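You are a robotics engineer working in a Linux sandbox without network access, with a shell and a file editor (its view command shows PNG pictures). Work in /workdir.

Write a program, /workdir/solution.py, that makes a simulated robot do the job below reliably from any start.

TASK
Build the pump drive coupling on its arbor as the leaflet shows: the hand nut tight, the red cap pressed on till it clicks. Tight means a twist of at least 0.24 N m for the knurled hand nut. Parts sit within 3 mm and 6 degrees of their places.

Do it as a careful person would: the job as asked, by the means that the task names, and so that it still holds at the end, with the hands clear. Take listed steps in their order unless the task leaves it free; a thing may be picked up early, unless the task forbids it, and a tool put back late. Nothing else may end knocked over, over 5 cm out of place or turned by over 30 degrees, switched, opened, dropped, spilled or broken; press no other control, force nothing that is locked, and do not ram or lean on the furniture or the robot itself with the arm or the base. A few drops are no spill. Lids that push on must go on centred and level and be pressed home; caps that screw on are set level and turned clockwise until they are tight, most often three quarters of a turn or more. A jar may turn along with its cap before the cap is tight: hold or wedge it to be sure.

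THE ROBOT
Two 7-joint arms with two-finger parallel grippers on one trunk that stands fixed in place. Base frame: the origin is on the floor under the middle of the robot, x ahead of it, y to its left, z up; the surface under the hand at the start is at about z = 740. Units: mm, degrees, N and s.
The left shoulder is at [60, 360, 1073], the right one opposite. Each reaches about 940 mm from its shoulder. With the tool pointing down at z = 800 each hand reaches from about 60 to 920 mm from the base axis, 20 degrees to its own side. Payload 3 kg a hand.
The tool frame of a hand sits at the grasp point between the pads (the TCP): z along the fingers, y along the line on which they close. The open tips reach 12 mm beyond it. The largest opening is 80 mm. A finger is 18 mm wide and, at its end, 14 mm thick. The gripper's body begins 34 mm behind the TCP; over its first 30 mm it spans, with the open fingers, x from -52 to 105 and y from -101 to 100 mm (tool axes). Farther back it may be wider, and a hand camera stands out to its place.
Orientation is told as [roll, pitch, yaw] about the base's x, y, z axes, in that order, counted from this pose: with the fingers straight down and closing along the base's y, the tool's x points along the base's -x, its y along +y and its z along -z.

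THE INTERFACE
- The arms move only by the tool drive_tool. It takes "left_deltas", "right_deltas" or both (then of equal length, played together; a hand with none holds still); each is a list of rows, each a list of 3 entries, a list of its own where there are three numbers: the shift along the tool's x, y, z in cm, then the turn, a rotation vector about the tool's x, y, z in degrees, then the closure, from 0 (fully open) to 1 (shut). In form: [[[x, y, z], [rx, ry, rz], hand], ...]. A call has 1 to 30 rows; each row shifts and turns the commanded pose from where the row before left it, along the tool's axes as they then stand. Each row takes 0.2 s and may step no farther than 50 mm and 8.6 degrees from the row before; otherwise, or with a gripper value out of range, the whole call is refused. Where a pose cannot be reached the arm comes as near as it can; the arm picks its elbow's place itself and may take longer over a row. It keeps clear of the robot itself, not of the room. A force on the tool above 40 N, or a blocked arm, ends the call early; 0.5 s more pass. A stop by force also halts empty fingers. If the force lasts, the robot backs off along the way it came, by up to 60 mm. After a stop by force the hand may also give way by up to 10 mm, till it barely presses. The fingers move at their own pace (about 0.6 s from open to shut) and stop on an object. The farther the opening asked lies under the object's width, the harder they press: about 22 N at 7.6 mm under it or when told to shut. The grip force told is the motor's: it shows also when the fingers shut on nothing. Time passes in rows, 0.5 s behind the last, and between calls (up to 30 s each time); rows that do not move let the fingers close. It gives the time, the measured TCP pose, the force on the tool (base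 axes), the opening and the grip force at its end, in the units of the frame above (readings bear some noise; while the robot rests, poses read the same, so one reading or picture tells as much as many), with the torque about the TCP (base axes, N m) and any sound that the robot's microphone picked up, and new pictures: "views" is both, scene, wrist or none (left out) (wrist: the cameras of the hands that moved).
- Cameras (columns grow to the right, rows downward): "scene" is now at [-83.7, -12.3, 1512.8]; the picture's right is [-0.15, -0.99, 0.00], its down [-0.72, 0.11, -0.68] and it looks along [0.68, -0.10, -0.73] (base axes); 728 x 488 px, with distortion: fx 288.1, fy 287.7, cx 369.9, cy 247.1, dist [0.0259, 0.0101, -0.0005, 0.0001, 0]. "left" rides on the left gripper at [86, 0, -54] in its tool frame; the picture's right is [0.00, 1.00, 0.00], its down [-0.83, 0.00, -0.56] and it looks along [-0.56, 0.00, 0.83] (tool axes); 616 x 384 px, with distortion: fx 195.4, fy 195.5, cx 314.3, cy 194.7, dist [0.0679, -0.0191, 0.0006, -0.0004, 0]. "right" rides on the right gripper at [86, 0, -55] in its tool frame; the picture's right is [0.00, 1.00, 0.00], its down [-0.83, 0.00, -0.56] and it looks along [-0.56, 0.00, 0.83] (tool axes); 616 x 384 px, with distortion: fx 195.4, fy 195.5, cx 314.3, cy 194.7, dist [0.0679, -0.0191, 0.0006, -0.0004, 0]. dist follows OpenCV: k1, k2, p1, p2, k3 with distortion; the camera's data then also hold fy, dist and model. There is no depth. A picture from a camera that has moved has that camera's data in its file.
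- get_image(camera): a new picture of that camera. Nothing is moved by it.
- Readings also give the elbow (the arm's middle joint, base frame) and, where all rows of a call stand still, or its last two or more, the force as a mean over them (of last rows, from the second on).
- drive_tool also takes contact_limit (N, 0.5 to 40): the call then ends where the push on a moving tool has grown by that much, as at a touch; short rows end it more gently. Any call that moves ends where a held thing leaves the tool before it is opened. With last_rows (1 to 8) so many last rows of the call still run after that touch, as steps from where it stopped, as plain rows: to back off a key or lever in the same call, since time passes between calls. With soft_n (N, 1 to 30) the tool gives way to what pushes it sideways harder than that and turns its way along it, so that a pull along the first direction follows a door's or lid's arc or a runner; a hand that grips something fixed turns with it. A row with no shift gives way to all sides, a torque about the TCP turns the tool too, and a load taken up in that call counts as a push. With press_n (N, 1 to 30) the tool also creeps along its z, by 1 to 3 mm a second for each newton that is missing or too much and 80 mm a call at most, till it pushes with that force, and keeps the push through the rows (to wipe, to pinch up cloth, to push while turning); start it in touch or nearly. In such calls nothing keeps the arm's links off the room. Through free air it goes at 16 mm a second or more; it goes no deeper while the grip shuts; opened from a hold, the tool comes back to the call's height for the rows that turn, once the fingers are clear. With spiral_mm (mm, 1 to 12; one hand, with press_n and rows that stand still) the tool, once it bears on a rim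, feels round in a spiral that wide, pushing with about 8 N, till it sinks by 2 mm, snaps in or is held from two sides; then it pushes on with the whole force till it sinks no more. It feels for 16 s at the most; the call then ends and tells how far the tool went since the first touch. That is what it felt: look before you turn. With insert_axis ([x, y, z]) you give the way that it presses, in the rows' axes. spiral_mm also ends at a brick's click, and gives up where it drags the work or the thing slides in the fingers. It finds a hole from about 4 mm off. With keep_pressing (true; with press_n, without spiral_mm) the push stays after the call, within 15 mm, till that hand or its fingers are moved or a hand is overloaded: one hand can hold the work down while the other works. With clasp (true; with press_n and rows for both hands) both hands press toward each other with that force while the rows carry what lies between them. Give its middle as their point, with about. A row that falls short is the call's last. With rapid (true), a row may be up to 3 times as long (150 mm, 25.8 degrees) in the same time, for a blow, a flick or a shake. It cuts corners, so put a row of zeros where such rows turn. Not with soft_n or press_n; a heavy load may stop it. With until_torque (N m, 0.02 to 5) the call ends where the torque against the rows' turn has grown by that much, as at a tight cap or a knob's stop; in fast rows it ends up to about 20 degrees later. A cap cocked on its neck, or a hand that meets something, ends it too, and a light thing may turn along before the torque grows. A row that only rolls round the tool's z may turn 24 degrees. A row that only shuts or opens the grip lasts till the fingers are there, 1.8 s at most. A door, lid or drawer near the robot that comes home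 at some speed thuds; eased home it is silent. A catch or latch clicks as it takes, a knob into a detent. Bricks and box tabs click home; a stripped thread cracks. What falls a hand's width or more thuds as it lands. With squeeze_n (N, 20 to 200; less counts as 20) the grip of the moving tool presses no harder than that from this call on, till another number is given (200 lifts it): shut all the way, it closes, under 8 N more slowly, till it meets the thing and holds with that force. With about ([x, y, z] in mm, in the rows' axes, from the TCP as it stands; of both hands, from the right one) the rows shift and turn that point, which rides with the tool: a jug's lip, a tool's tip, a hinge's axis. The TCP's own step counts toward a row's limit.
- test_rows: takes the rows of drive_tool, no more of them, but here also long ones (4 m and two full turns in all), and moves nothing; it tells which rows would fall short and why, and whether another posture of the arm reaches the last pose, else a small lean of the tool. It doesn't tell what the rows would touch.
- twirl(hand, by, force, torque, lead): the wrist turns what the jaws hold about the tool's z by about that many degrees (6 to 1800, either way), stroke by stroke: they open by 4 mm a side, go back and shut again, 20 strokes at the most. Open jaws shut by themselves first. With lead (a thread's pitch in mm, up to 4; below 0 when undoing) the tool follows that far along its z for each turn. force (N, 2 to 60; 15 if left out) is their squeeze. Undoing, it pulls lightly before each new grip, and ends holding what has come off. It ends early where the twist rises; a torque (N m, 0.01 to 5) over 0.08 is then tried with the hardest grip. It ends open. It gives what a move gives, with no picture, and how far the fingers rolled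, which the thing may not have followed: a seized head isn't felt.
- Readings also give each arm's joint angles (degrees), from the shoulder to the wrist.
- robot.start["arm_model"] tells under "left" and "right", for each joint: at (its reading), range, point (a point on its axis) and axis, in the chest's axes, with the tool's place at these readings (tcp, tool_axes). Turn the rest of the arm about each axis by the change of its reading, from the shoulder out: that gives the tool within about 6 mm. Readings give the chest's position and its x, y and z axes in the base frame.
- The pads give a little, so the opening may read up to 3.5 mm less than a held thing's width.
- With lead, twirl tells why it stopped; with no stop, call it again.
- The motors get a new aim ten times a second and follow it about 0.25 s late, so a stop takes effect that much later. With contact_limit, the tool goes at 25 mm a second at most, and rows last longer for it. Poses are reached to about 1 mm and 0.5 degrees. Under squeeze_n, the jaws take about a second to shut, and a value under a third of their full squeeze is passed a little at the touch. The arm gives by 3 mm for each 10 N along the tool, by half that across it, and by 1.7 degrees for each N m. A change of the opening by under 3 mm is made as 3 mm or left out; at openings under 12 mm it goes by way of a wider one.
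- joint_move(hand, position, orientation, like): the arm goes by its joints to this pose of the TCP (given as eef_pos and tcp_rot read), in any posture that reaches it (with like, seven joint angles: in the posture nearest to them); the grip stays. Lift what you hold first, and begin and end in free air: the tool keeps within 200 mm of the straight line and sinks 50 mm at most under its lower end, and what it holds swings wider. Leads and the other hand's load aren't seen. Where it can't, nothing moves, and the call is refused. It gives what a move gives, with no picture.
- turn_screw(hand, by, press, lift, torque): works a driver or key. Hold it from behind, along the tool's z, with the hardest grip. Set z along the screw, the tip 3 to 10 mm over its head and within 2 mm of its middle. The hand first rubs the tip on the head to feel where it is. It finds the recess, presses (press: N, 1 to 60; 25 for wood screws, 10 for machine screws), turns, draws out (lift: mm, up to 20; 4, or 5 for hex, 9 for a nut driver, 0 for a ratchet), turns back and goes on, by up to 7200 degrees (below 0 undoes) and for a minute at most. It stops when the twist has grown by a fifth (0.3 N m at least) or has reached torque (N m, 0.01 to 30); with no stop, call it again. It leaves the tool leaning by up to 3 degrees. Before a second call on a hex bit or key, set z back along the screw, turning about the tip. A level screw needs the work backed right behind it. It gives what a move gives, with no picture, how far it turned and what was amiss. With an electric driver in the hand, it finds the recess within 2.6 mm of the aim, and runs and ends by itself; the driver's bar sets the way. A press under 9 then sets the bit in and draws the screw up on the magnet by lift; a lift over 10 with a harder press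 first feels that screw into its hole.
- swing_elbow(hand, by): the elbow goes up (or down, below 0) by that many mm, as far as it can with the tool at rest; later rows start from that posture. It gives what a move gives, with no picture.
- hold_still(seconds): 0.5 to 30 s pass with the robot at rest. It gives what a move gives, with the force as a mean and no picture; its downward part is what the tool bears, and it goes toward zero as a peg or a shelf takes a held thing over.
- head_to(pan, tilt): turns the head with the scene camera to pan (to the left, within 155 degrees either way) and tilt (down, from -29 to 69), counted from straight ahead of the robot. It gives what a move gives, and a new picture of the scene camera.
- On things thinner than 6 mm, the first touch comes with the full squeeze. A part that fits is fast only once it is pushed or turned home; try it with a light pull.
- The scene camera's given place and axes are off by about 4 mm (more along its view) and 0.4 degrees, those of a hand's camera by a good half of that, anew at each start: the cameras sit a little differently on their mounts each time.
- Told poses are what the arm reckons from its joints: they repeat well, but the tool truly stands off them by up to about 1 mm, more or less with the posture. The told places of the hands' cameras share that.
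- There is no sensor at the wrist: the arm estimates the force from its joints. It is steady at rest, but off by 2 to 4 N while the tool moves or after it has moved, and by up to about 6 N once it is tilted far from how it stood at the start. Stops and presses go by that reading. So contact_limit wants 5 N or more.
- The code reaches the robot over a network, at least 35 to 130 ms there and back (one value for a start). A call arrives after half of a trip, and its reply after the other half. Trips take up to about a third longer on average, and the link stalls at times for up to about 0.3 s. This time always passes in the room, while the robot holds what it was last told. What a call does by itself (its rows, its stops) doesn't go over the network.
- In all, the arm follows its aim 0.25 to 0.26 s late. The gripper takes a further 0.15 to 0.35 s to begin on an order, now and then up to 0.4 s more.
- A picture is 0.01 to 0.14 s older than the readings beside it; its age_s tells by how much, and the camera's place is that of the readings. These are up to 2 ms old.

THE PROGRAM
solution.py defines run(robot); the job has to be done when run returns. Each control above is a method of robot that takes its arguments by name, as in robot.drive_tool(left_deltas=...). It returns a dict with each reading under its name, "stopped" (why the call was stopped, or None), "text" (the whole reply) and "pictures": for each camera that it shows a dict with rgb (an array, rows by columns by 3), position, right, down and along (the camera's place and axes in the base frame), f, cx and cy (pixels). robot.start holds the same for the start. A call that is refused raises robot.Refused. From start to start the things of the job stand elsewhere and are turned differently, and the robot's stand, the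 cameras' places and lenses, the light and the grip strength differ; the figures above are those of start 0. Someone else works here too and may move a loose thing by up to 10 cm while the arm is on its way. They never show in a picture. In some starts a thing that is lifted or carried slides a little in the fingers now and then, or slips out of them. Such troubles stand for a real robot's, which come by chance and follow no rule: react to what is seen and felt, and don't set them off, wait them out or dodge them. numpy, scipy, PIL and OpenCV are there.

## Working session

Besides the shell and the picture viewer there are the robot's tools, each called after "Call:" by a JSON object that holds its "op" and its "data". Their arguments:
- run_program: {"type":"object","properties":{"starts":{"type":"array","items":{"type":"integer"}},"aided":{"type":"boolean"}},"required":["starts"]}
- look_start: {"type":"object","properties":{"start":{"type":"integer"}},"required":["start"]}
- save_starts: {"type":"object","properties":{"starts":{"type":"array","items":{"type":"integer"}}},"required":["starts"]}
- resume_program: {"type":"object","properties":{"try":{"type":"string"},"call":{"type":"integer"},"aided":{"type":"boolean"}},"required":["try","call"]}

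Start 0 reads:
time_s: 0.0
left_eef_pos: [516.4, 167.9, 1129.9]
left_tcp_rot: [0.0, 0.0, 0.1]
left_ft_force: [0.0, 0.0, 0.0]
left_ft_torque: [0.0, 0.0, 0.0]
left_width: 80.2
left_finger_force: 0.1
left_joint angles: [16.8, -11.3, 5.7, 122.5, 1.2, 68.7, 22.0]
left_elbow: [75.0, 347.1, 1399.0]
right_eef_pos: [507.3, -322.2, 1100.6]
right_tcp_rot: [0.1, 0.1, -0.1]
right_ft_force: [0.0, 0.0, 0.0]
right_ft_torque: [0.0, 0.0, 0.0]
right_width: 80.2
right_finger_force: 0.0
right_joint angles: [0.2, -18.4, 4.2, 133.9, 1.6, 64.5, 3.7]
right_elbow: [39.1, -354.1, 1398.9]
chest position: [-0.1, -0.0, 1073.1]
chest axes: [[1.0, 0.0004, 0.0], [-0.0004, 1.0, 0.0], [0.0, 0.0, 1.0]]
head pan, tilt: [-8.7, 46.9]
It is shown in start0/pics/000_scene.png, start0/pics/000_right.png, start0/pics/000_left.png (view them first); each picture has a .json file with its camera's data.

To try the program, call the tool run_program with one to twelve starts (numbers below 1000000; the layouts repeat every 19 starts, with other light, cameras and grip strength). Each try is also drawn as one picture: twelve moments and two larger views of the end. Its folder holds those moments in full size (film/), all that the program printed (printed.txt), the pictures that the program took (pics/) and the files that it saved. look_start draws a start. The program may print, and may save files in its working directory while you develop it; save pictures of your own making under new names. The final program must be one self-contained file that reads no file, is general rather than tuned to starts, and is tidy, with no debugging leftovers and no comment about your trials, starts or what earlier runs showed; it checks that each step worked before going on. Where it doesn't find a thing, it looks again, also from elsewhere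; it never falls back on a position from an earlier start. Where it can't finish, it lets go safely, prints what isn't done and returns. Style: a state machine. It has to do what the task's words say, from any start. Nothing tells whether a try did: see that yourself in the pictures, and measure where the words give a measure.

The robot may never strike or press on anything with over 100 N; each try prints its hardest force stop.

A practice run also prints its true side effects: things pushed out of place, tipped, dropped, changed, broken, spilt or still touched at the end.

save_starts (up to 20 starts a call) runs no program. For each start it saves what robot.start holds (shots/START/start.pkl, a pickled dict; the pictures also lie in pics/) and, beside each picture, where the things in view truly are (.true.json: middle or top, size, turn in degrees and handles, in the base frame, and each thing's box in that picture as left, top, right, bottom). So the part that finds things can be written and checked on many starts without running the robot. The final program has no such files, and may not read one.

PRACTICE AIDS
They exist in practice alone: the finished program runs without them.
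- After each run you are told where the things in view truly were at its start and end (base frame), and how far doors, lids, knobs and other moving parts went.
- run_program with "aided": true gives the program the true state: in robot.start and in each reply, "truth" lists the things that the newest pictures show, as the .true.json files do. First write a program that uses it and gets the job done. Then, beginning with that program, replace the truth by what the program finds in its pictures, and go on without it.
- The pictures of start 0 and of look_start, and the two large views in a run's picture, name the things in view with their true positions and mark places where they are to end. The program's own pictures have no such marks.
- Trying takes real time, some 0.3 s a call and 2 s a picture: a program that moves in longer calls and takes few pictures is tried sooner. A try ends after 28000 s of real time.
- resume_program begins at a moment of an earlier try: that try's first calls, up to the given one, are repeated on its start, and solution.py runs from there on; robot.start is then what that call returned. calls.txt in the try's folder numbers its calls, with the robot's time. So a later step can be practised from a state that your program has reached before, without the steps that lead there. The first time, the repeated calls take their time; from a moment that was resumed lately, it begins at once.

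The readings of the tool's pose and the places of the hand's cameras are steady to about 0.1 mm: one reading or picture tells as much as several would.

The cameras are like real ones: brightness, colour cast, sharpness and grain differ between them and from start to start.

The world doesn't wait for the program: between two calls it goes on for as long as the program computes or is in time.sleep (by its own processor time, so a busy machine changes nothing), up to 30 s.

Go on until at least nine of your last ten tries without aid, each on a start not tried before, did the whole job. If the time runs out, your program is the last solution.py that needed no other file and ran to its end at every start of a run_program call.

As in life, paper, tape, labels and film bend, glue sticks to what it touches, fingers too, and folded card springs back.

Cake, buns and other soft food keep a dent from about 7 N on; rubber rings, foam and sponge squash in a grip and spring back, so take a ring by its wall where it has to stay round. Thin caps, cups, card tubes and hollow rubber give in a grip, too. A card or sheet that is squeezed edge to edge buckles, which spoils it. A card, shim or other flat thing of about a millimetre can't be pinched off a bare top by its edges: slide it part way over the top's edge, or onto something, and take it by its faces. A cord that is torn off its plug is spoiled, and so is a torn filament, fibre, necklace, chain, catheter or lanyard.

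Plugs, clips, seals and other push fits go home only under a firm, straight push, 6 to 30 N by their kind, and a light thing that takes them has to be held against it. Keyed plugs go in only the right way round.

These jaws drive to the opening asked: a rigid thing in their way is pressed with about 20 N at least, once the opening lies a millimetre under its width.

```bash
cd /workdir; ls -laR . | head -50; cat start0/pics/*.json
```

```text
.:
total 16
drwxr-xr-x  4 agent agent 4096 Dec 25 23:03 .
drwxr-xr-x 22 root  root  4096 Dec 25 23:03 ..
drwxr-xr-x  2 agent agent 4096 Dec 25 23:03 pics
drwxr-xr-x  3 agent agent 4096 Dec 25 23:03 start0

./pics:
total 8
drwxr-xr-x 2 agent agent 4096 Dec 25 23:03 .
drwxr-xr-x 4 agent agent 4096 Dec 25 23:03 ..

./start0:
total 12
drwxr-xr-x 3 agent agent 4096 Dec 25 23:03 .
drwxr-xr-x 4 agent agent 4096 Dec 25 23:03 ..
drwxr-xr-x 2 agent agent 4096 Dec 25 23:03 pics

./start0/pics:
total 1188
drwxr-xr-x 2 agent agent   4096 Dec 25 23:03 .
drwxr-xr-x 3 agent agent   4096 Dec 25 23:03 ..
-rw-r--r-- 1 agent agent    269 Jan  1  1970 000_left.json
-rw-r--r-- 1 agent agent 343183 Jan  1  1970 000_left.png
-rw-r--r-- 1 agent agent    274 Jan  1  1970 000_right.json
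-rw-r--r-- 1 agent agent 333417 Jan  1  1970 000_right.png
-rw-r--r-- 1 agent agent    275 Jan  1  1970 000_scene.json
-rw-r--r-- 1 agent agent 514016 Jan  1  1970 000_scene.png
{"position": [431.0, 168.0, 1184.7], "right": [-0.0018, 1.0, 0.0003], "down": [0.826, 0.0013, 0.5637], "along": [0.5637, 0.0013, -0.826], "f": 195.4, "cx": 314.3, "cy": 194.7, "fy": 195.5, "dist": [0.0679, -0.0191, 0.0006, -0.0004, 0], "model": "radial", "age_s": 0.12}{"position": [420.4, -322.8, 1155.0], "right": [0.0027, 1.0, 0.0014], "down": [0.8274, -0.0031, 0.5617], "along": [0.5617, -0.0004, -0.8274], "f": 195.4, "cx": 314.3, "cy": 194.7, "fy": 195.5, "dist": [0.0679, -0.0191, 0.0006, -0.0004, 0], "model": "radial", "age_s": 0.103}{"position": [-83.7, -12.3, 1512.8], "right": [-0.1509, -0.9886, 0.0], "down": [-0.7219, 0.1102, -0.6831], "along": [0.6753, -0.1031, -0.7303], "f": 288.1, "cx": 369.9, "cy": 247.1, "fy": 287.7, "dist": [0.0259, 0.0101, -0.0005, 0.0001, 0], "model": "radial", "age_s": 0.106}
```

View /workdir/start0/pics/000_scene.png

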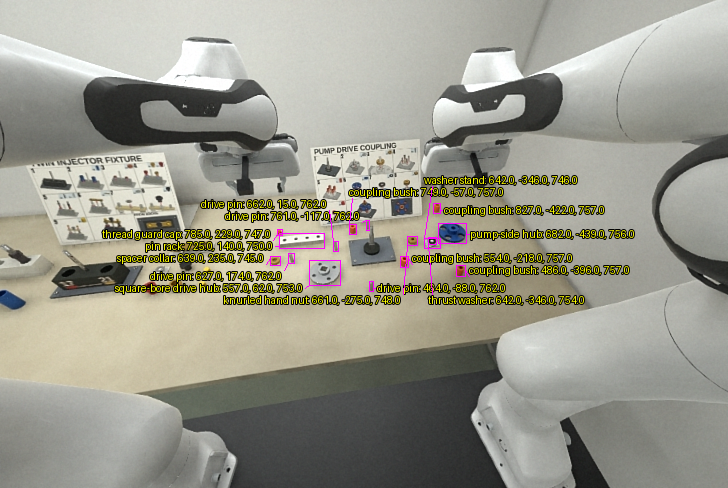

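View /workdir/start0/pics/000_right.png

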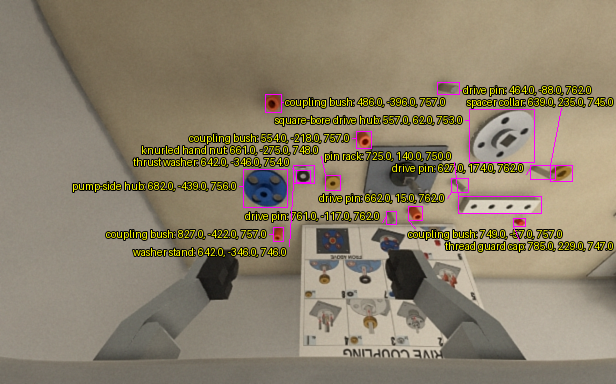

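View /workdir/start0/pics/000_left.png

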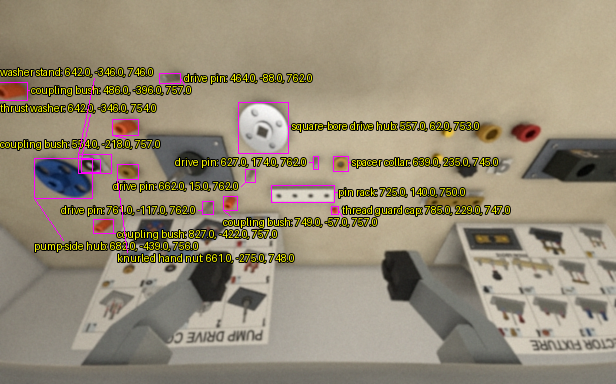

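Call:
{"op": "save_starts", "data": {"starts": [0,1,2,3,4,5,6,7,8,9,10,11,12,13,14,15,16,17,18]}}

```text
shots/0: start.pkl, pics/000_scene.true.json, pics/000_right.true.json, pics/000_left.true.json
shots/1: start.pkl, pics/000_scene.true.json, pics/000_right.true.json, pics/000_left.true.json
shots/2: start.pkl, pics/000_scene.true.json, pics/000_right.true.json, pics/000_left.true.json
shots/3: start.pkl, pics/000_scene.true.json, pics/000_right.true.json, pics/000_left.true.json
shots/4: start.pkl, pics/000_scene.true.json, pics/000_right.true.json, pics/000_left.true.json
shots/5: start.pkl, pics/000_scene.true.json, pics/000_right.true.json, pics/000_left.true.json
shots/6: start.pkl, pics/000_scene.true.json, pics/000_right.true.json, pics/000_left.true.json
shots/7: start.pkl, pics/000_scene.true.json, pics/000_right.true.json, pics/000_left.true.json
shots/8: start.pkl, pics/000_scene.true.json, pics/000_right.true.json, pics/000_left.true.json
shots/9: start.pkl, pics/000_scene.true.json, pics/000_right.true.json, pics/000_left.true.json
shots/10: start.pkl, pics/000_scene.true.json, pics/000_right.true.json, pics/000_left.true.json
shots/11: start.pkl, pics/000_scene.true.json, pics/000_right.true.json, pics/000_left.true.json
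shots/12: start.pkl, pics/000_scene.true.json, pics/000_right.true.json, pics/000_left.true.json
shots/13: start.pkl, pics/000_scene.true.json, pics/000_right.true.json, pics/000_left.true.json
shots/14: start.pkl, pics/000_scene.true.json, pics/000_right.true.json, pics/000_left.true.json
shots/15: start.pkl, pics/000_scene.true.json, pics/000_right.true.json, pics/000_left.true.json
shots/16: start.pkl, pics/000_scene.true.json, pics/000_right.true.json, pics/000_left.true.json
shots/17: start.pkl, pics/000_scene.true.json, pics/000_right.true.json, pics/000_left.true.json
shots/18: start.pkl, pics/000_scene.true.json, pics/000_right.true.json, pics/000_left.true.json
```

```bash
cd /workdir; ls -R shots | head -40; cat shots/0/pics/*scene.true.json; nproc; free -g; python3 -c "import cv2, scipy, numpy; print(cv2.__version__, scipy.__version__, numpy.__version__)"; python3 --version; pip list 2>/dev/null
```

```text
shots:
0
1
10
11
12
13
14
15
16
17
18
2
3
4
5
6
7
8
9

shots/0:
pics
start.pkl

shots/0/pics:
000_left.json
000_left.png
000_left.true.json
000_right.json
000_right.png
000_right.true.json
000_scene.json
000_scene.png
000_scene.true.json

shots/1:
pics
start.pkl

{"time_s": 0.0, "things": [{"name": "drive pin", "centre": [761.0, -117.0, 762.0], "size": [12.0, 12.0, 44.0], "yaw": -132.0, "tilt": 0, "foot_top_z": [740.0, 784.0], "box": [366, 220, 369, 230]}, {"name": "coupling bush", "centre": [554.0, -218.0, 757.0], "size": [23.0, 23.0, 34.0], "yaw": 105.0, "tilt": 0, "foot_top_z": [740.0, 774.0], "box": [400, 256, 408, 267]}, {"name": "drive pin", "centre": [662.0, 15.0, 762.0], "size": [12.0, 12.0, 44.0], "yaw": -90.0, "tilt": 0, "foot_top_z": [740.0, 784.0], "box": [333, 241, 338, 251]}, {"name": "coupling bush", "centre": [749.0, -57.0, 757.0], "size":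 [23.0, 23.0, 34.0], "yaw": 65.0, "tilt": 0, "foot_top_z": [740.0, 774.0], "box": [349, 224, 356, 234]}, {"name": "drive pin", "centre": [627.0, 174.0, 762.0], "size": [12.0, 12.0, 44.0], "yaw": -58.0, "tilt": 0, "foot_top_z": [740.0, 784.0], "box": [288, 253, 294, 263]}, {"name": "coupling bush", "centre": [827.0, -422.0, 757.0], "size": [23.0, 23.0, 34.0], "yaw": -90.0, "tilt": 0, "foot_top_z": [740.0, 774.0], "box": [433, 203, 440, 213]}, {"name": "drive pin", "centre": [464.0, -88.0, 762.0], "size": [12.0, 12.0, 44.0], "yaw": -160.0, "tilt": 0, "foot_top_z": [740.0, 784.0], "box": [369, 281, 373, 291]}, {"name": "coupling bush", "centre": [486.0, -396.0, 757.0], "size": [23.0, 23.0, 34.0], "yaw": -148.0, "tilt": 0, "foot_top_z": [740.0, 774.0], "box": [456, 265, 465, 276]}, {"name": "square-bore drive hub", "centre": [557.0, 62.0, 753.0], "size": [104.0, 104.0, 26.0], "yaw": 66.0, "tilt": 0, "foot_top_z": [740.0, 766.0], "box": [309, 260, 340, 285]}, {"name": "spacer collar", "centre": [639.0, 235.0, 745.0], "size": [35.0, 35.0, 10.0], "yaw": 168.0, "tilt": 0, "foot_top_z": [740.0, 750.0], "box": [270, 256, 280, 265]}, {"name": "pump-side hub", "centre": [682.0, -439.0, 756.0], "size": [104.0, 104.0, 32.0], "yaw": -179.0, "tilt": 0, "foot_top_z": [740.0, 772.0], "box": [438, 223, 466, 243]}, {"name": "thrust washer", "centre": [642.0, -346.0, 754.0], "size": [31.0, 31.0, 4.0], "yaw": -85.0, "tilt": 0, "foot_top_z": [752.0, 756.0], "box": [428, 237, 436, 244]}, {"name": "knurled hand nut", "centre": [661.0, -275.0, 748.0], "size": [34.0, 34.0, 16.0], "yaw": 8.0, "tilt": 0, "foot_top_z": [740.0, 756.0], "box": [407, 236, 417, 245]}, {"name": "thread guard cap", "centre": [785.0, 229.0, 747.0], "size": [16.0, 17.0, 14.0], "yaw": -105.0, "tilt": 0, "foot_top_z": [740.0,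 754.0], "box": [277, 229, 282, 235]}, {"name": "washer stand", "centre": [642.0, -346.0, 746.0], "size": [48.0, 40.0, 12.0], "yaw": -85.0, "tilt": 0, "foot_top_z": [740.0, 752.0], "box": [424, 238, 440, 248]}, {"name": "pin rack", "centre": [725.0, 140.0, 750.0], "size": [164.0, 40.0, 20.0], "yaw": -90.0, "tilt": 0, "foot_top_z": [740.0, 760.0], "box": [279, 233, 324, 248]}]}2
               total        used        free      shared  buff/cache   available
Mem:               3           0           3           0           0           3
Swap:              0           0           0
4.12.0 1.16.1 2.3.5
Python 3.13.15
```

```bash
cd /workdir; cat > summ.py <<'E'
import json,pickle,numpy as np
for s in range(19):
    T={}
    for c in ['scene','left','right']:
        d=json.load(open(f'shots/{s}/pics/000_{c}.true.json'))
        for t in d['things']:
            T[(t['name'],tuple(t['centre']))]=t
    st=pickle.load(open(f'shots/{s}/start.pkl','rb'))
    print('==',s, st['left_eef_pos'],st['right_eef_pos'],st.get('head pan, tilt'))
    for k in sorted(T):
        t=T[k]; print('   ',t['name'],t['centre'],t['size'],t['yaw'],t['tilt'],t['foot_top_z'], {a:b for a,b in t.items() if a not in ('name','centre','size','yaw','tilt','foot_top_z','box')} or '')
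E
python3 summ.py | head -150; python3 -c "
import pickle
st=pickle.load(open('shots/0/start.pkl','rb'))
for k,v in st.items():
    if k!='pictures': print(k,':',v)
print({k:(v if k!='rgb' else v.shape) for k,v in st['pictures']['scene'].items()})
"
```

```text
== 0 [516.4, 167.9, 1129.9] [507.3, -322.2, 1100.6] [-8.7, 46.9]
    coupling bush [486.0, -396.0, 757.0] [23.0, 23.0, 34.0] -148.0 0 [740.0, 774.0] 
    coupling bush [554.0, -218.0, 757.0] [23.0, 23.0, 34.0] 105.0 0 [740.0, 774.0] 
    coupling bush [749.0, -57.0, 757.0] [23.0, 23.0, 34.0] 65.0 0 [740.0, 774.0] 
    coupling bush [827.0, -422.0, 757.0] [23.0, 23.0, 34.0] -90.0 0 [740.0, 774.0] 
    drive pin [464.0, -88.0, 762.0] [12.0, 12.0, 44.0] -160.0 0 [740.0, 784.0] 
    drive pin [627.0, 174.0, 762.0] [12.0, 12.0, 44.0] -58.0 0 [740.0, 784.0] 
    drive pin [662.0, 15.0, 762.0] [12.0, 12.0, 44.0] -90.0 0 [740.0, 784.0] 
    drive pin [761.0, -117.0, 762.0] [12.0, 12.0, 44.0] -132.0 0 [740.0, 784.0] 
    knurled hand nut [661.0, -275.0, 748.0] [34.0, 34.0, 16.0] 8.0 0 [740.0, 756.0] 
    pin rack [725.0, 140.0, 750.0] [164.0, 40.0, 20.0] -90.0 0 [740.0, 760.0] 
    pump-side hub [682.0, -439.0, 756.0] [104.0, 104.0, 32.0] -179.0 0 [740.0, 772.0] 
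    spacer collar [639.0, 235.0, 745.0] [35.0, 35.0, 10.0] 168.0 0 [740.0, 750.0] 
    square-bore drive hub [557.0, 62.0, 753.0] [104.0, 104.0, 26.0] 66.0 0 [740.0, 766.0] 
    thread guard cap [785.0, 229.0, 747.0] [16.0, 17.0, 14.0] -105.0 0 [740.0, 754.0] 
    thrust washer [642.0, -346.0, 754.0] [31.0, 31.0, 4.0] -85.0 0 [752.0, 756.0] 
    washer stand [642.0, -346.0, 746.0] [48.0, 40.0, 12.0] -85.0 0 [740.0, 752.0] 
== 1 [537.8, 263.1, 1058.6] [664.5, -200.6, 1082.6] [-2.5, 48.7]
    coupling bush [596.0, -103.0, 757.0] [23.0, 23.0, 34.0] 10.0 0 [740.0, 774.0] 
    coupling bush [602.0, -383.0, 757.0] [23.0, 23.0, 34.0] 82.0 0 [740.0, 774.0] 
    coupling bush [720.0, -79.0, 757.0] [23.0, 23.0, 34.0] -109.0 0 [740.0, 774.0] 
    coupling bush [765.0, 42.0, 757.0] [23.0, 23.0, 34.0] 19.0 0 [740.0, 774.0] 
    drive pin [391.0, 250.0, 762.0] [12.0, 12.0, 44.0] 34.0 0 [740.0, 784.0] 
    drive pin [668.0, 287.0, 762.0] [12.0, 12.0, 44.0] 124.0 0 [740.0, 784.0] 
    drive pin [727.0, 101.0, 762.0] [12.0, 12.0, 44.0] 77.0 0 [740.0, 784.0] 
    drive pin [797.0, 278.0, 762.0] [12.0, 12.0, 44.0] -138.0 0 [740.0, 784.0] 
    knurled hand nut [494.0, -135.0, 748.0] [34.0, 34.0, 16.0] -141.0 0 [740.0, 756.0] 
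    pin rack [725.0, 290.0, 750.0] [164.0, 40.0, 20.0] -90.0 0 [740.0, 760.0] 
    pump-side hub [713.0, -210.0, 756.0] [104.0, 104.0, 32.0] 161.0 0 [740.0, 772.0] 
    spacer collar [514.0, -18.0, 745.0] [35.0, 35.0, 10.0] -149.0 0 [740.0, 750.0] 
    square-bore drive hub [523.0, 192.0, 753.0] [104.0, 104.0, 26.0] -150.0 0 [740.0, 766.0] 
    thread guard cap [626.0, 216.0, 747.0] [16.0, 17.0, 14.0] -179.0 0 [740.0, 754.0] 
    thrust washer [487.0, -248.0, 754.0] [31.0, 31.0, 4.0] -95.0 0 [752.0, 756.0] 
    washer stand [487.0, -248.0, 746.0] [48.0, 40.0, 12.0] -95.0 0 [740.0, 752.0] 
== 2 [524.6, 211.9, 1144.0] [538.2, -289.1, 1122.1] [-5.3, 49.3]
    coupling bush [573.0, -290.0, 757.0] [23.0, 23.0, 34.0] -111.0 0 [740.0, 774.0] 
    coupling bush [680.0, -341.0, 757.0] [23.0, 23.0, 34.0] -133.0 0 [740.0, 774.0] 
    coupling bush [783.0, -379.0, 757.0] [23.0, 23.0, 34.0] -70.0 0 [740.0, 774.0] 
    coupling bush [789.0, -252.0, 757.0] [23.0, 23.0, 34.0] 0.0 0 [740.0, 774.0] 
    drive pin [570.0, 137.0, 762.0] [12.0, 12.0, 44.0] 133.0 0 [740.0, 784.0] 
    drive pin [756.0, 13.0, 762.0] [12.0, 12.0, 44.0] -37.0 0 [740.0, 784.0] 
    drive pin [757.0, 47.0, 762.0] [12.0, 12.0, 44.0] 89.0 0 [740.0, 784.0] 
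    drive pin [788.0, 124.0, 762.0] [12.0, 12.0, 44.0] -86.0 0 [740.0, 784.0] 
    knurled hand nut [658.0, -278.0, 748.0] [34.0, 34.0, 16.0] 156.0 0 [740.0, 756.0] 
    pin rack [725.0, 190.0, 750.0] [164.0, 40.0, 20.0] -90.0 0 [740.0, 760.0] 
    pump-side hub [428.0, -91.0, 756.0] [104.0, 104.0, 32.0] -134.0 0 [740.0, 772.0] 
    spacer collar [590.0, 83.0, 745.0] [35.0, 35.0, 10.0] -165.0 0 [740.0, 750.0] 
    square-bore drive hub [836.0, 267.0, 753.0] [104.0, 104.0, 26.0] -60.0 0 [740.0, 766.0] 
    thread guard cap [454.0, 85.0, 747.0] [16.0, 17.0, 14.0] 34.0 0 [740.0, 754.0] 
    thrust washer [501.0, -370.0, 754.0] [31.0, 31.0, 4.0] -60.0 0 [752.0, 756.0] 
    washer stand [501.0, -370.0, 746.0] [48.0, 40.0, 12.0] -60.0 0 [740.0, 752.0] 
== 3 [588.2, 186.3, 1082.7] [535.4, -255.1, 1139.7] [-1.7, 46.3]
    coupling bush [708.0, -290.0, 757.0] [23.0, 23.0, 34.0] 6.0 0 [740.0, 774.0] 
    coupling bush [772.0, -164.0, 757.0] [23.0, 23.0, 34.0] -131.0 0 [740.0, 774.0] 
    coupling bush [791.0, -412.0, 757.0] [23.0, 23.0, 34.0] -135.0 0 [740.0, 774.0] 
    coupling bush [795.0, -344.0, 757.0] [23.0, 23.0, 34.0] 18.0 0 [740.0, 774.0] 
    drive pin [574.0, 355.0, 762.0] [12.0, 12.0, 44.0] 177.0 0 [740.0, 784.0] 
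    drive pin [631.0, 101.0, 762.0] [12.0, 12.0, 44.0] 66.0 0 [740.0, 784.0] 
    drive pin [632.0, 63.0, 762.0] [12.0, 12.0, 44.0] -21.0 0 [740.0, 784.0] 
    drive pin [701.0, 61.0, 762.0] [12.0, 12.0, 44.0] -102.0 0 [740.0, 784.0] 
    knurled hand nut [743.0, -227.0, 748.0] [34.0, 34.0, 16.0] 120.0 0 [740.0, 756.0] 
    pin rack [775.0, 190.0, 750.0] [164.0, 40.0, 20.0] -90.0 0 [740.0, 760.0] 
    pump-side hub [515.0, -211.0, 756.0] [104.0, 104.0, 32.0] -157.0 0 [740.0, 772.0] 
    spacer collar [543.0, 244.0, 745.0] [35.0, 35.0, 10.0] 135.0 0 [740.0, 750.0] 
    square-bore drive hub [524.0, 30.0, 753.0] [104.0, 104.0, 26.0] 54.0 0 [740.0, 766.0] 
    thread guard cap [665.0, 132.0, 747.0] [16.0, 17.0, 14.0] -151.0 0 [740.0, 754.0] 
    thrust washer [702.0, -420.0, 754.0] [31.0, 31.0, 4.0] -76.0 0 [752.0, 756.0] 
== 4 [474.4, 310.2, 1074.6] [598.2, -205.8, 1138.4] [12.0, 50.1]
    coupling bush [539.0, -266.0, 757.0] [23.0, 23.0, 34.0] 163.0 0 [740.0, 774.0] 
    coupling bush [572.0, -118.0, 757.0] [23.0, 23.0, 34.0] -76.0 0 [740.0, 774.0] 
    coupling bush [673.0, -108.0, 757.0] [23.0, 23.0, 34.0] -180.0 0 [740.0, 774.0] 
    coupling bush [757.0, 24.0, 757.0] [23.0, 23.0, 34.0] 164.0 0 [740.0, 774.0] 
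    drive pin [504.0, 196.0, 762.0] [12.0, 12.0, 44.0] 38.0 0 [740.0, 784.0] 
    drive pin [658.0, 387.0, 762.0] [12.0, 12.0, 44.0] 76.0 0 [740.0, 784.0] 
    drive pin [719.0, 180.0, 762.0] [12.0, 12.0, 44.0] -37.0 0 [740.0, 784.0] 
    drive pin [750.0, 131.0, 762.0] [12.0, 12.0, 44.0] 53.0 0 [740.0, 784.0] 
    knurled hand nut [499.0, -75.0, 748.0] [34.0, 34.0, 16.0] 156.0 0 [740.0, 756.0] 
    pin rack [725.0, 340.0, 750.0] [164.0, 40.0, 20.0] -90.0 0 [740.0, 760.0] 
    pump-side hub [449.0, 70.0, 756.0] [104.0, 104.0, 32.0] 163.0 0 [740.0, 772.0] 
    spacer collar [664.0, 475.0, 745.0] [35.0, 35.0, 10.0] 152.0 0 [740.0, 750.0] 
    square-bore drive hub [424.0, 341.0, 753.0] [104.0, 104.0, 26.0] 13.0 0 [740.0, 766.0] 
    thread guard cap [668.0, 344.0, 747.0] [16.0, 17.0, 14.0] 13.0 0 [740.0, 754.0] 
    thrust washer [649.0, -250.0, 754.0] [31.0, 31.0, 4.0] -92.0 0 [752.0, 756.0] 
    washer stand [649.0, -250.0, 746.0] [48.0, 40.0, 12.0] -92.0 0 [740.0, 752.0] 
== 5 [525.3, 172.2, 1100.0] [510.1, -172.7, 1116.7] [-0.2, 48.0]
    coupling bush [633.0, -435.0, 757.0] [23.0, 23.0, 34.0] 70.0 0 [740.0, 774.0] 
    coupling bush [737.0, -411.0, 757.0] [23.0, 23.0, 34.0] -102.0 0 [740.0, 774.0] 
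    coupling bush [741.0, -247.0, 757.0] [23.0, 23.0, 34.0] -156.0 0 [740.0, 774.0] 
    coupling bush [783.0, -197.0, 757.0] [23.0, 23.0, 34.0] -94.0 0 [740.0, 774.0] 
    drive pin [678.0, 366.0, 762.0] [12.0, 12.0, 44.0] -130.0 0 [740.0, 784.0] 
    drive pin [740.0, 118.0, 762.0] [12.0, 12.0, 44.0] 80.0 0 [740.0, 784.0] 
    drive pin [745.0, -123.0, 762.0] [12.0, 12.0, 44.0] 57.0 0 [740.0, 784.0] 
    drive pin [745.0, -41.0, 762.0] [12.0, 12.0, 44.0] 15.0 0 [740.0, 784.0] 
    knurled hand nut [461.0, -113.0, 748.0] [34.0, 34.0, 16.0] 132.0 0 [740.0, 756.0] 
    pin rack [725.0, 240.0, 750.0] [164.0, 40.0, 20.0] -90.0 0 [740.0, 760.0] 
    pump-side hub [616.0, -213.0, 756.0] [104.0, 104.0, 32.0] 163.0 0 [740.0, 772.0] 
    spacer collar [524.0, -41.0, 745.0] [35.0, 35.0, 10.0] 164.0 0 [740.0, 750.0] 
    square-bore drive hub [577.0, 214.0, 753.0] [104.0, 104.0, 26.0] 35.0 0 [740.0, 766.0] 
    thread guard cap [759.0, 56.0, 747.0] [16.0, 17.0, 14.0] -173.0 0 [740.0, 754.0] 
    thrust washer [582.0, -361.0, 754.0] [31.0, 31.0, 4.0] -92.0 0 [752.0, 756.0] 
    washer stand [582.0, -361.0, 746.0] [48.0, 40.0, 12.0] -92.0 0 [740.0, 752.0] 
== 6 [631.8, 293.8, 1130.5] [571.2, -194.1, 1143.6] [-6.9, 47.8]
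    coupling bush [531.0, -53.0, 757.0] [23.0, 23.0, 34.0] -46.0 0 [740.0, 774.0] 
    coupling bush [543.0, 18.0, 757.0] [23.0, 23.0, 34.0] 41.0 0 [740.0, 774.0] 
    coupling bush [711.0, -275.0, 757.0] [23.0, 23.0, 34.0] 63.0 0 [740.0, 774.0] 
    coupling bush [804.0, -375.0, 757.0] [23.0, 23.0, 34.0] 0.0 0 [740.0, 774.0] 
    drive pin [490.0, -62.0, 762.0] [12.0, 12.0, 44.0] -140.0 0 [740.0, 784.0] 
    drive pin [650.0, 278.0, 762.0] [12.0, 12.0, 44.0] -104.0 0 [740.0, 784.0] 
    drive pin [765.0, 6.0, 762.0] [12.0, 12.0, 44.0] 105.0 0 [740.0, 784.0] 
    drive pin [822.0, 208.0, 762.0] [12.0, 12.0, 44.0] -9.0 0 [740.0, 784.0] 
    knurled hand nut [752.0, -196.0, 748.0] [34.0, 34.0, 16.0] -91.0 0 [740.0, 756.0] 
    pin rack [725.0, 190.0, 750.0] [164.0, 40.0, 20.0] -90.0 0 [740.0, 760.0] 
    pump-side hub [575.0, -215.0, 756.0] [104.0, 104.0, 32.0] 72.0 0 [740.0, 772.0] 
    spacer collar [482.0, 0.0, 745.0] [35.0, 35.0, 10.0] 98.0 0 [740.0, 750.0] 
    square-bore drive hub [614.0, 135.0, 753.0] [104.0, 104.0, 26.0] -87.0 0 [740.0, 766.0] 
    thread guard cap [578.0, 232.0, 747.0] [16.0, 17.0, 14.0] -81.0 0 [740.0, 754.0] 
    thrust washer [544.0, -348.0, 754.0] [31.0, 31.0, 4.0] -73.0 0 [752.0, 756.0] 
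    washer stand [544.0, -348.0, 746.0] [48.0, 40.0, 12.0] -73.0 0 [740.0, 752.0] 
== 7 [491.4, 208.9, 1075.0] [559.9, -252.5, 1070.6] [1.3, 48.7]
    coupling bush [634.0, -107.0, 757.0] [23.0, 23.0, 34.0] 52.0 0 [740.0, 774.0] 
    coupling bush [667.0, -320.0, 757.0] [23.0, 23.0, 34.0] 83.0 0 [740.0, 774.0] 
    coupling bush [681.0, -18.0, 757.0] [23.0, 23.0, 34.0] -78.0 0 [740.0, 774.0] 
    coupling bush [789.0, 30.0, 757.0] [23.0, 23.0, 34.0] -129.0 0 [740.0, 774.0] 
    drive pin [393.0, 161.0, 762.0] [12.0, 12.0, 44.0] -109.0 0 [740.0, 784.0] 
    drive pin [589.0, 428.0, 762.0] [12.0, 12.0, 44.0] 77.0 0 [740.0, 784.0] 
    drive pin [726.0, 101.0, 762.0] [12.0, 12.0, 44.0] 99.0 0 [740.0, 784.0] 
    drive pin [776.0, 74.0, 762.0] [12.0, 12.0, 44.0] -6.0 0 [740.0, 784.0] 
    knurled hand nut [641.0, -212.0, 748.0] [34.0, 34.0, 16.0] -54.0 0 [740.0, 756.0] 
    pin rack [725.0, 340.0, 750.0] [164.0, 40.0, 20.0] -90.0 0 [740.0, 760.0] 
    pump-side hub [525.0, -106.0, 756.0] [104.0, 104.0, 32.0] -117.0 0 [740.0, 772.0] 
    spacer collar [459.0, 131.0, 745.0] [35.0, 35.0, 10.0] 80.0 0 [740.0, 750.0] 
    square-bore drive hub [570.0, 298.0, 753.0] [104.0, 104.0, 26.0] 83.0 0 [740.0, 766.0] 
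    thread guard cap [773.0, 271.0, 747.0] [16.0, 17.0, 14.0] -136.0 0 [740.0, 754.0] 
    thrust washer [516.0, -246.0, 754.0] [31.0, 31.0, 4.0] -100.0 0 [752.0, 756.0] 
    washer stand [516.0, -246.0, 746.0] [48.0, 40.0, 12.0] -100.0 0 [740.0, 752.0] 
== 8 [644.6, 270.4, 1138.3] [524.8, -266.3, 1112.1] [-10.4, 51.0]
    coupling bush [494.0, -100.0, 757.0] [23.0, 23.0, 34.0] 15.0 0 [740.0, 774.0] 
    coupling bush [688.0, -462.0, 757.0] [23.0, 23.0, 34.0] 98.0 0 [740.0, 774.0] 
    coupling bush [725.0, -18.0, 757.0] [23.0, 23.0, 34.0] 39.0 0 [740.0, 774.0] 
    coupling bush [781.0, -26.0, 757.0] [23.0, 23.0, 34.0] -125.0 0 [740.0, 774.0] 
    drive pin [516.0, 276.0, 762.0] [12.0, 12.0, 44.0] -106.0 0 [740.0, 784.0] 
    drive pin [628.0, 92.0, 762.0] [12.0, 12.0, 44.0] -161.0 0 [740.0, 784.0] 
    drive pin [674.0, 110.0, 762.0] [12.0, 12.0, 44.0] -8.0 0 [740.0, 784.0] 
    drive pin [892.0, 210.0, 762.0] [12.0, 12.0, 44.0] 112.0 0 [740.0, 784.0] 
    knurled hand nut [512.0, -218.0, 748.0] [34.0, 34.0, 16.0] -158.0 0 [740.0, 756.0] 
    pin rack [725.0, 190.0, 750.0] [164.0, 40.0, 20.0] -90.0 0 [740.0, 760.0] 
    pump-side hub [694.0, -284.0, 756.0] [104.0, 104.0, 32.0] 29.0 0 [740.0, 772.0] 
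    spacer collar [539.0, -23.0, 745.0] [35.0, 35.0, 10.0] 11.0 0 [740.0, 750.0] 
    square-bore drive hub [488.0, 144.0, 753.0] [104.0, 104.0, 26.0] 108.0 0 [740.0, 766.0] 
    thread guard cap [592.0, 87.0, 747.0] [16.0, 17.0, 14.0] 140.0 0 [740.0, 754.0] 
stopped : None
text : time_s: 0.0
left_eef_pos: [516.4, 167.9, 1129.9]
left_tcp_rot: [0.0, 0.0, 0.1]
left_ft_force: [0.0, 0.0, 0.0]
left_ft_torque: [0.0, 0.0, 0.0]
left_width: 80.2
left_finger_force: 0.1
left_joint angles: [16.8, -11.3, 5.7, 122.5, 1.2, 68.7, 22.0]
left_elbow: [75.0, 347.1, 1399.0]
right_eef_pos: [507.3, -322.2, 1100.6]
right_tcp_rot: [0.1, 0.1, -0.1]
right_ft_force: [0.0, 0.0, 0.0]
right_ft_torque: [0.0, 0.0, 0.0]
right_width: 80.2
right_finger_force: 0.0
right_joint angles: [0.2, -18.4, 4.2, 133.9, 1.6, 64.5, 3.7]
right_elbow: [39.1, -354.1, 1398.9]
chest position: [-0.1, -0.0, 1073.1]
chest axes: [[1.0, 0.0004, 0.0], [-0.0004, 1.0, 0.0], [0.0, 0.0, 1.0]]
head pan, tilt: [-8.7, 46.9]
time_s : 0.0
left_eef_pos : [516.4, 167.9, 1129.9]
left_tcp_rot : [0.0, 0.0, 0.1]
left_ft_force : [0.0, 0.0, 0.0]
left_ft_torque : [0.0, 0.0, 0.0]
left_width : 80.2
left_finger_force : 0.1
left_joint angles : [16.8, -11.3, 5.7, 122.5, 1.2, 68.7, 22.0]
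left_elbow : [75.0, 347.1, 1399.0]
right_eef_pos : [507.3, -322.2, 1100.6]
right_tcp_rot : [0.1, 0.1, -0.1]
right_ft_force : [0.0, 0.0, 0.0]
right_ft_torque : [0.0, 0.0, 0.0]
right_width : 80.2
right_finger_force : 0.0
right_joint angles : [0.2, -18.4, 4.2, 133.9, 1.6, 64.5, 3.7]
right_elbow : [39.1, -354.1, 1398.9]
chest position : [-0.1, -0.0, 1073.1]
chest axes : [[1.0, 0.0004, 0.0], [-0.0004, 1.0, 0.0], [0.0, 0.0, 1.0]]
head pan, tilt : [-8.7, 46.9]
arm_model : {'left': {'at': [16.76, -11.33, 5.69, 122.5, 1.17, 68.74, 22.04], 'range': [[-164.0, 164.0], [-99.0, 99.0], [-164.0, 164.0], [6.0, 174.0], [-164.0, 164.0], [-33.0, 179.0], [-209.0, 119.0]], 'point': [[60.0, 360.0, 0.0], [60.0, 360.0, 0.0], [0.6, 377.9, 309.8], [75.3, 346.9, 326.0], [434.4, 200.5, 263.9], [434.4, 200.5, 263.9], [516.2, 167.7, 156.9]], 'axis': [[0.0, 0.0, -1.0], [0.2884, 0.9575, 0.0], [0.1881, -0.0567, -0.9805], [0.3801, 0.9248, 0.0195], [-0.8649, 0.3478, 0.362], [0.3733, 0.9277, 0.0004], [-0.0007, -0.0001, 1.0]], 'slides': [False, False, False, False, False, False, False], 'tcp': [516.2, 167.7, 56.9], 'tool_axes': [[-1.0, -0.0022, -0.0007], [-0.0022, 1.0, 0.0001], [0.0007, 0.0001, -1.0]]}, 'right': {'at': [0.22, -18.37, 4.2, 133.89, 1.55, 64.51, 3.66], 'range': [[-164.0, 164.0], [-99.0, 99.0], [-164.0, 164.0], [6.0, 174.0], [-164.0, 164.0], [-33.0, 179.0], [-209.0, 119.0]], 'point': [[60.0, -360.0, 0.0], [60.0, -360.0, 0.0], [-39.6, -360.4, 299.9], [38.4, -354.0, 325.8], [419.6, -328.1, 234.6], [419.6, -328.1, 234.6], [507.3, -322.5, 127.5]], 'axis': [[0.0, 0.0, 1.0], [-0.0039, 1.0, 0.0], [-0.3152, -0.0012, 0.949], [-0.0735, 0.997, -0.0231], [0.9004, 0.0563, -0.4314], [-0.0618, 0.9981, 0.0014], [-0.0011, 0.0013, -1.0]], 'slides': [False, False, False, False, False, False, False], 'tcp': [507.2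, -322.4, 27.5], 'tool_axes': [[-1.0, 0.002, 0.0011], [0.002, 1.0, 0.0013], [-0.0011, 0.0013, -1.0]]}}
{'position': array([ -83.7,  -12.3, 1512.8]), 'right': array([-0.1509, -0.9886,  0.    ]), 'down': array([-0.7219,  0.1102, -0.6831]), 'along': array([ 0.6753, -0.1031, -0.7303]), 'f': 288.1, 'cx': 369.9, 'cy': 247.1, 'fy': 287.7, 'dist': array([ 0.0259,  0.0101, -0.0005,  0.0001,  0.    ]), 'model': 'radial', 'age_s': 0.106, 'rgb': (488, 728, 3)}Traceback (most recent call last):
  File "/workdir/summ.py", line 11, in <module>
    t=T[k]; print('   ',t['name'],t['centre'],t['size'],t['yaw'],t['tilt'],t['foot_top_z'], {a:b for a,b in t.items() if a not in ('name','centre','size','yaw','tilt','foot_top_z','box')} or '')
            ~~~~~^^^^^^^^^^^^^^^^^^^^^^^^^^^^^^^^^^^^^^^^^^^^^^^^^^^^^^^^^^^^^^^^^^^^^^^^^^^^^^^^^^^^^^^^^^^^^^^^^^^^^^^^^^^^^^^^^^^^^^^^^^^^^^^^^^^^^^^^^^^^^^^^^^^^^^^^^^^^^^^^^^^^^^^^^^^^^^^^^
BrokenPipeError: [Errno 32] Broken pipe
```

```bash
cd /workdir; python3 -c "
from PIL import Image
ims=[Image.open(f'shots/{s}/pics/000_scene.png') for s in range(19)]
for k in range(0,19,6):
    sub=ims[k:k+6]
    W=Image.new('RGB',(728*2,488*3))
    for i,im in enumerate(sub): W.paste(im,((i%2)*728,(i//2)*488))
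    W.save(f'/tmp/m{k}.png')
im=ims[0].crop((250,120,500,310)).resize((1500,1140),Image.LANCZOS); im.save('/tmp/a.png')
"
```

```text
(no output)
```

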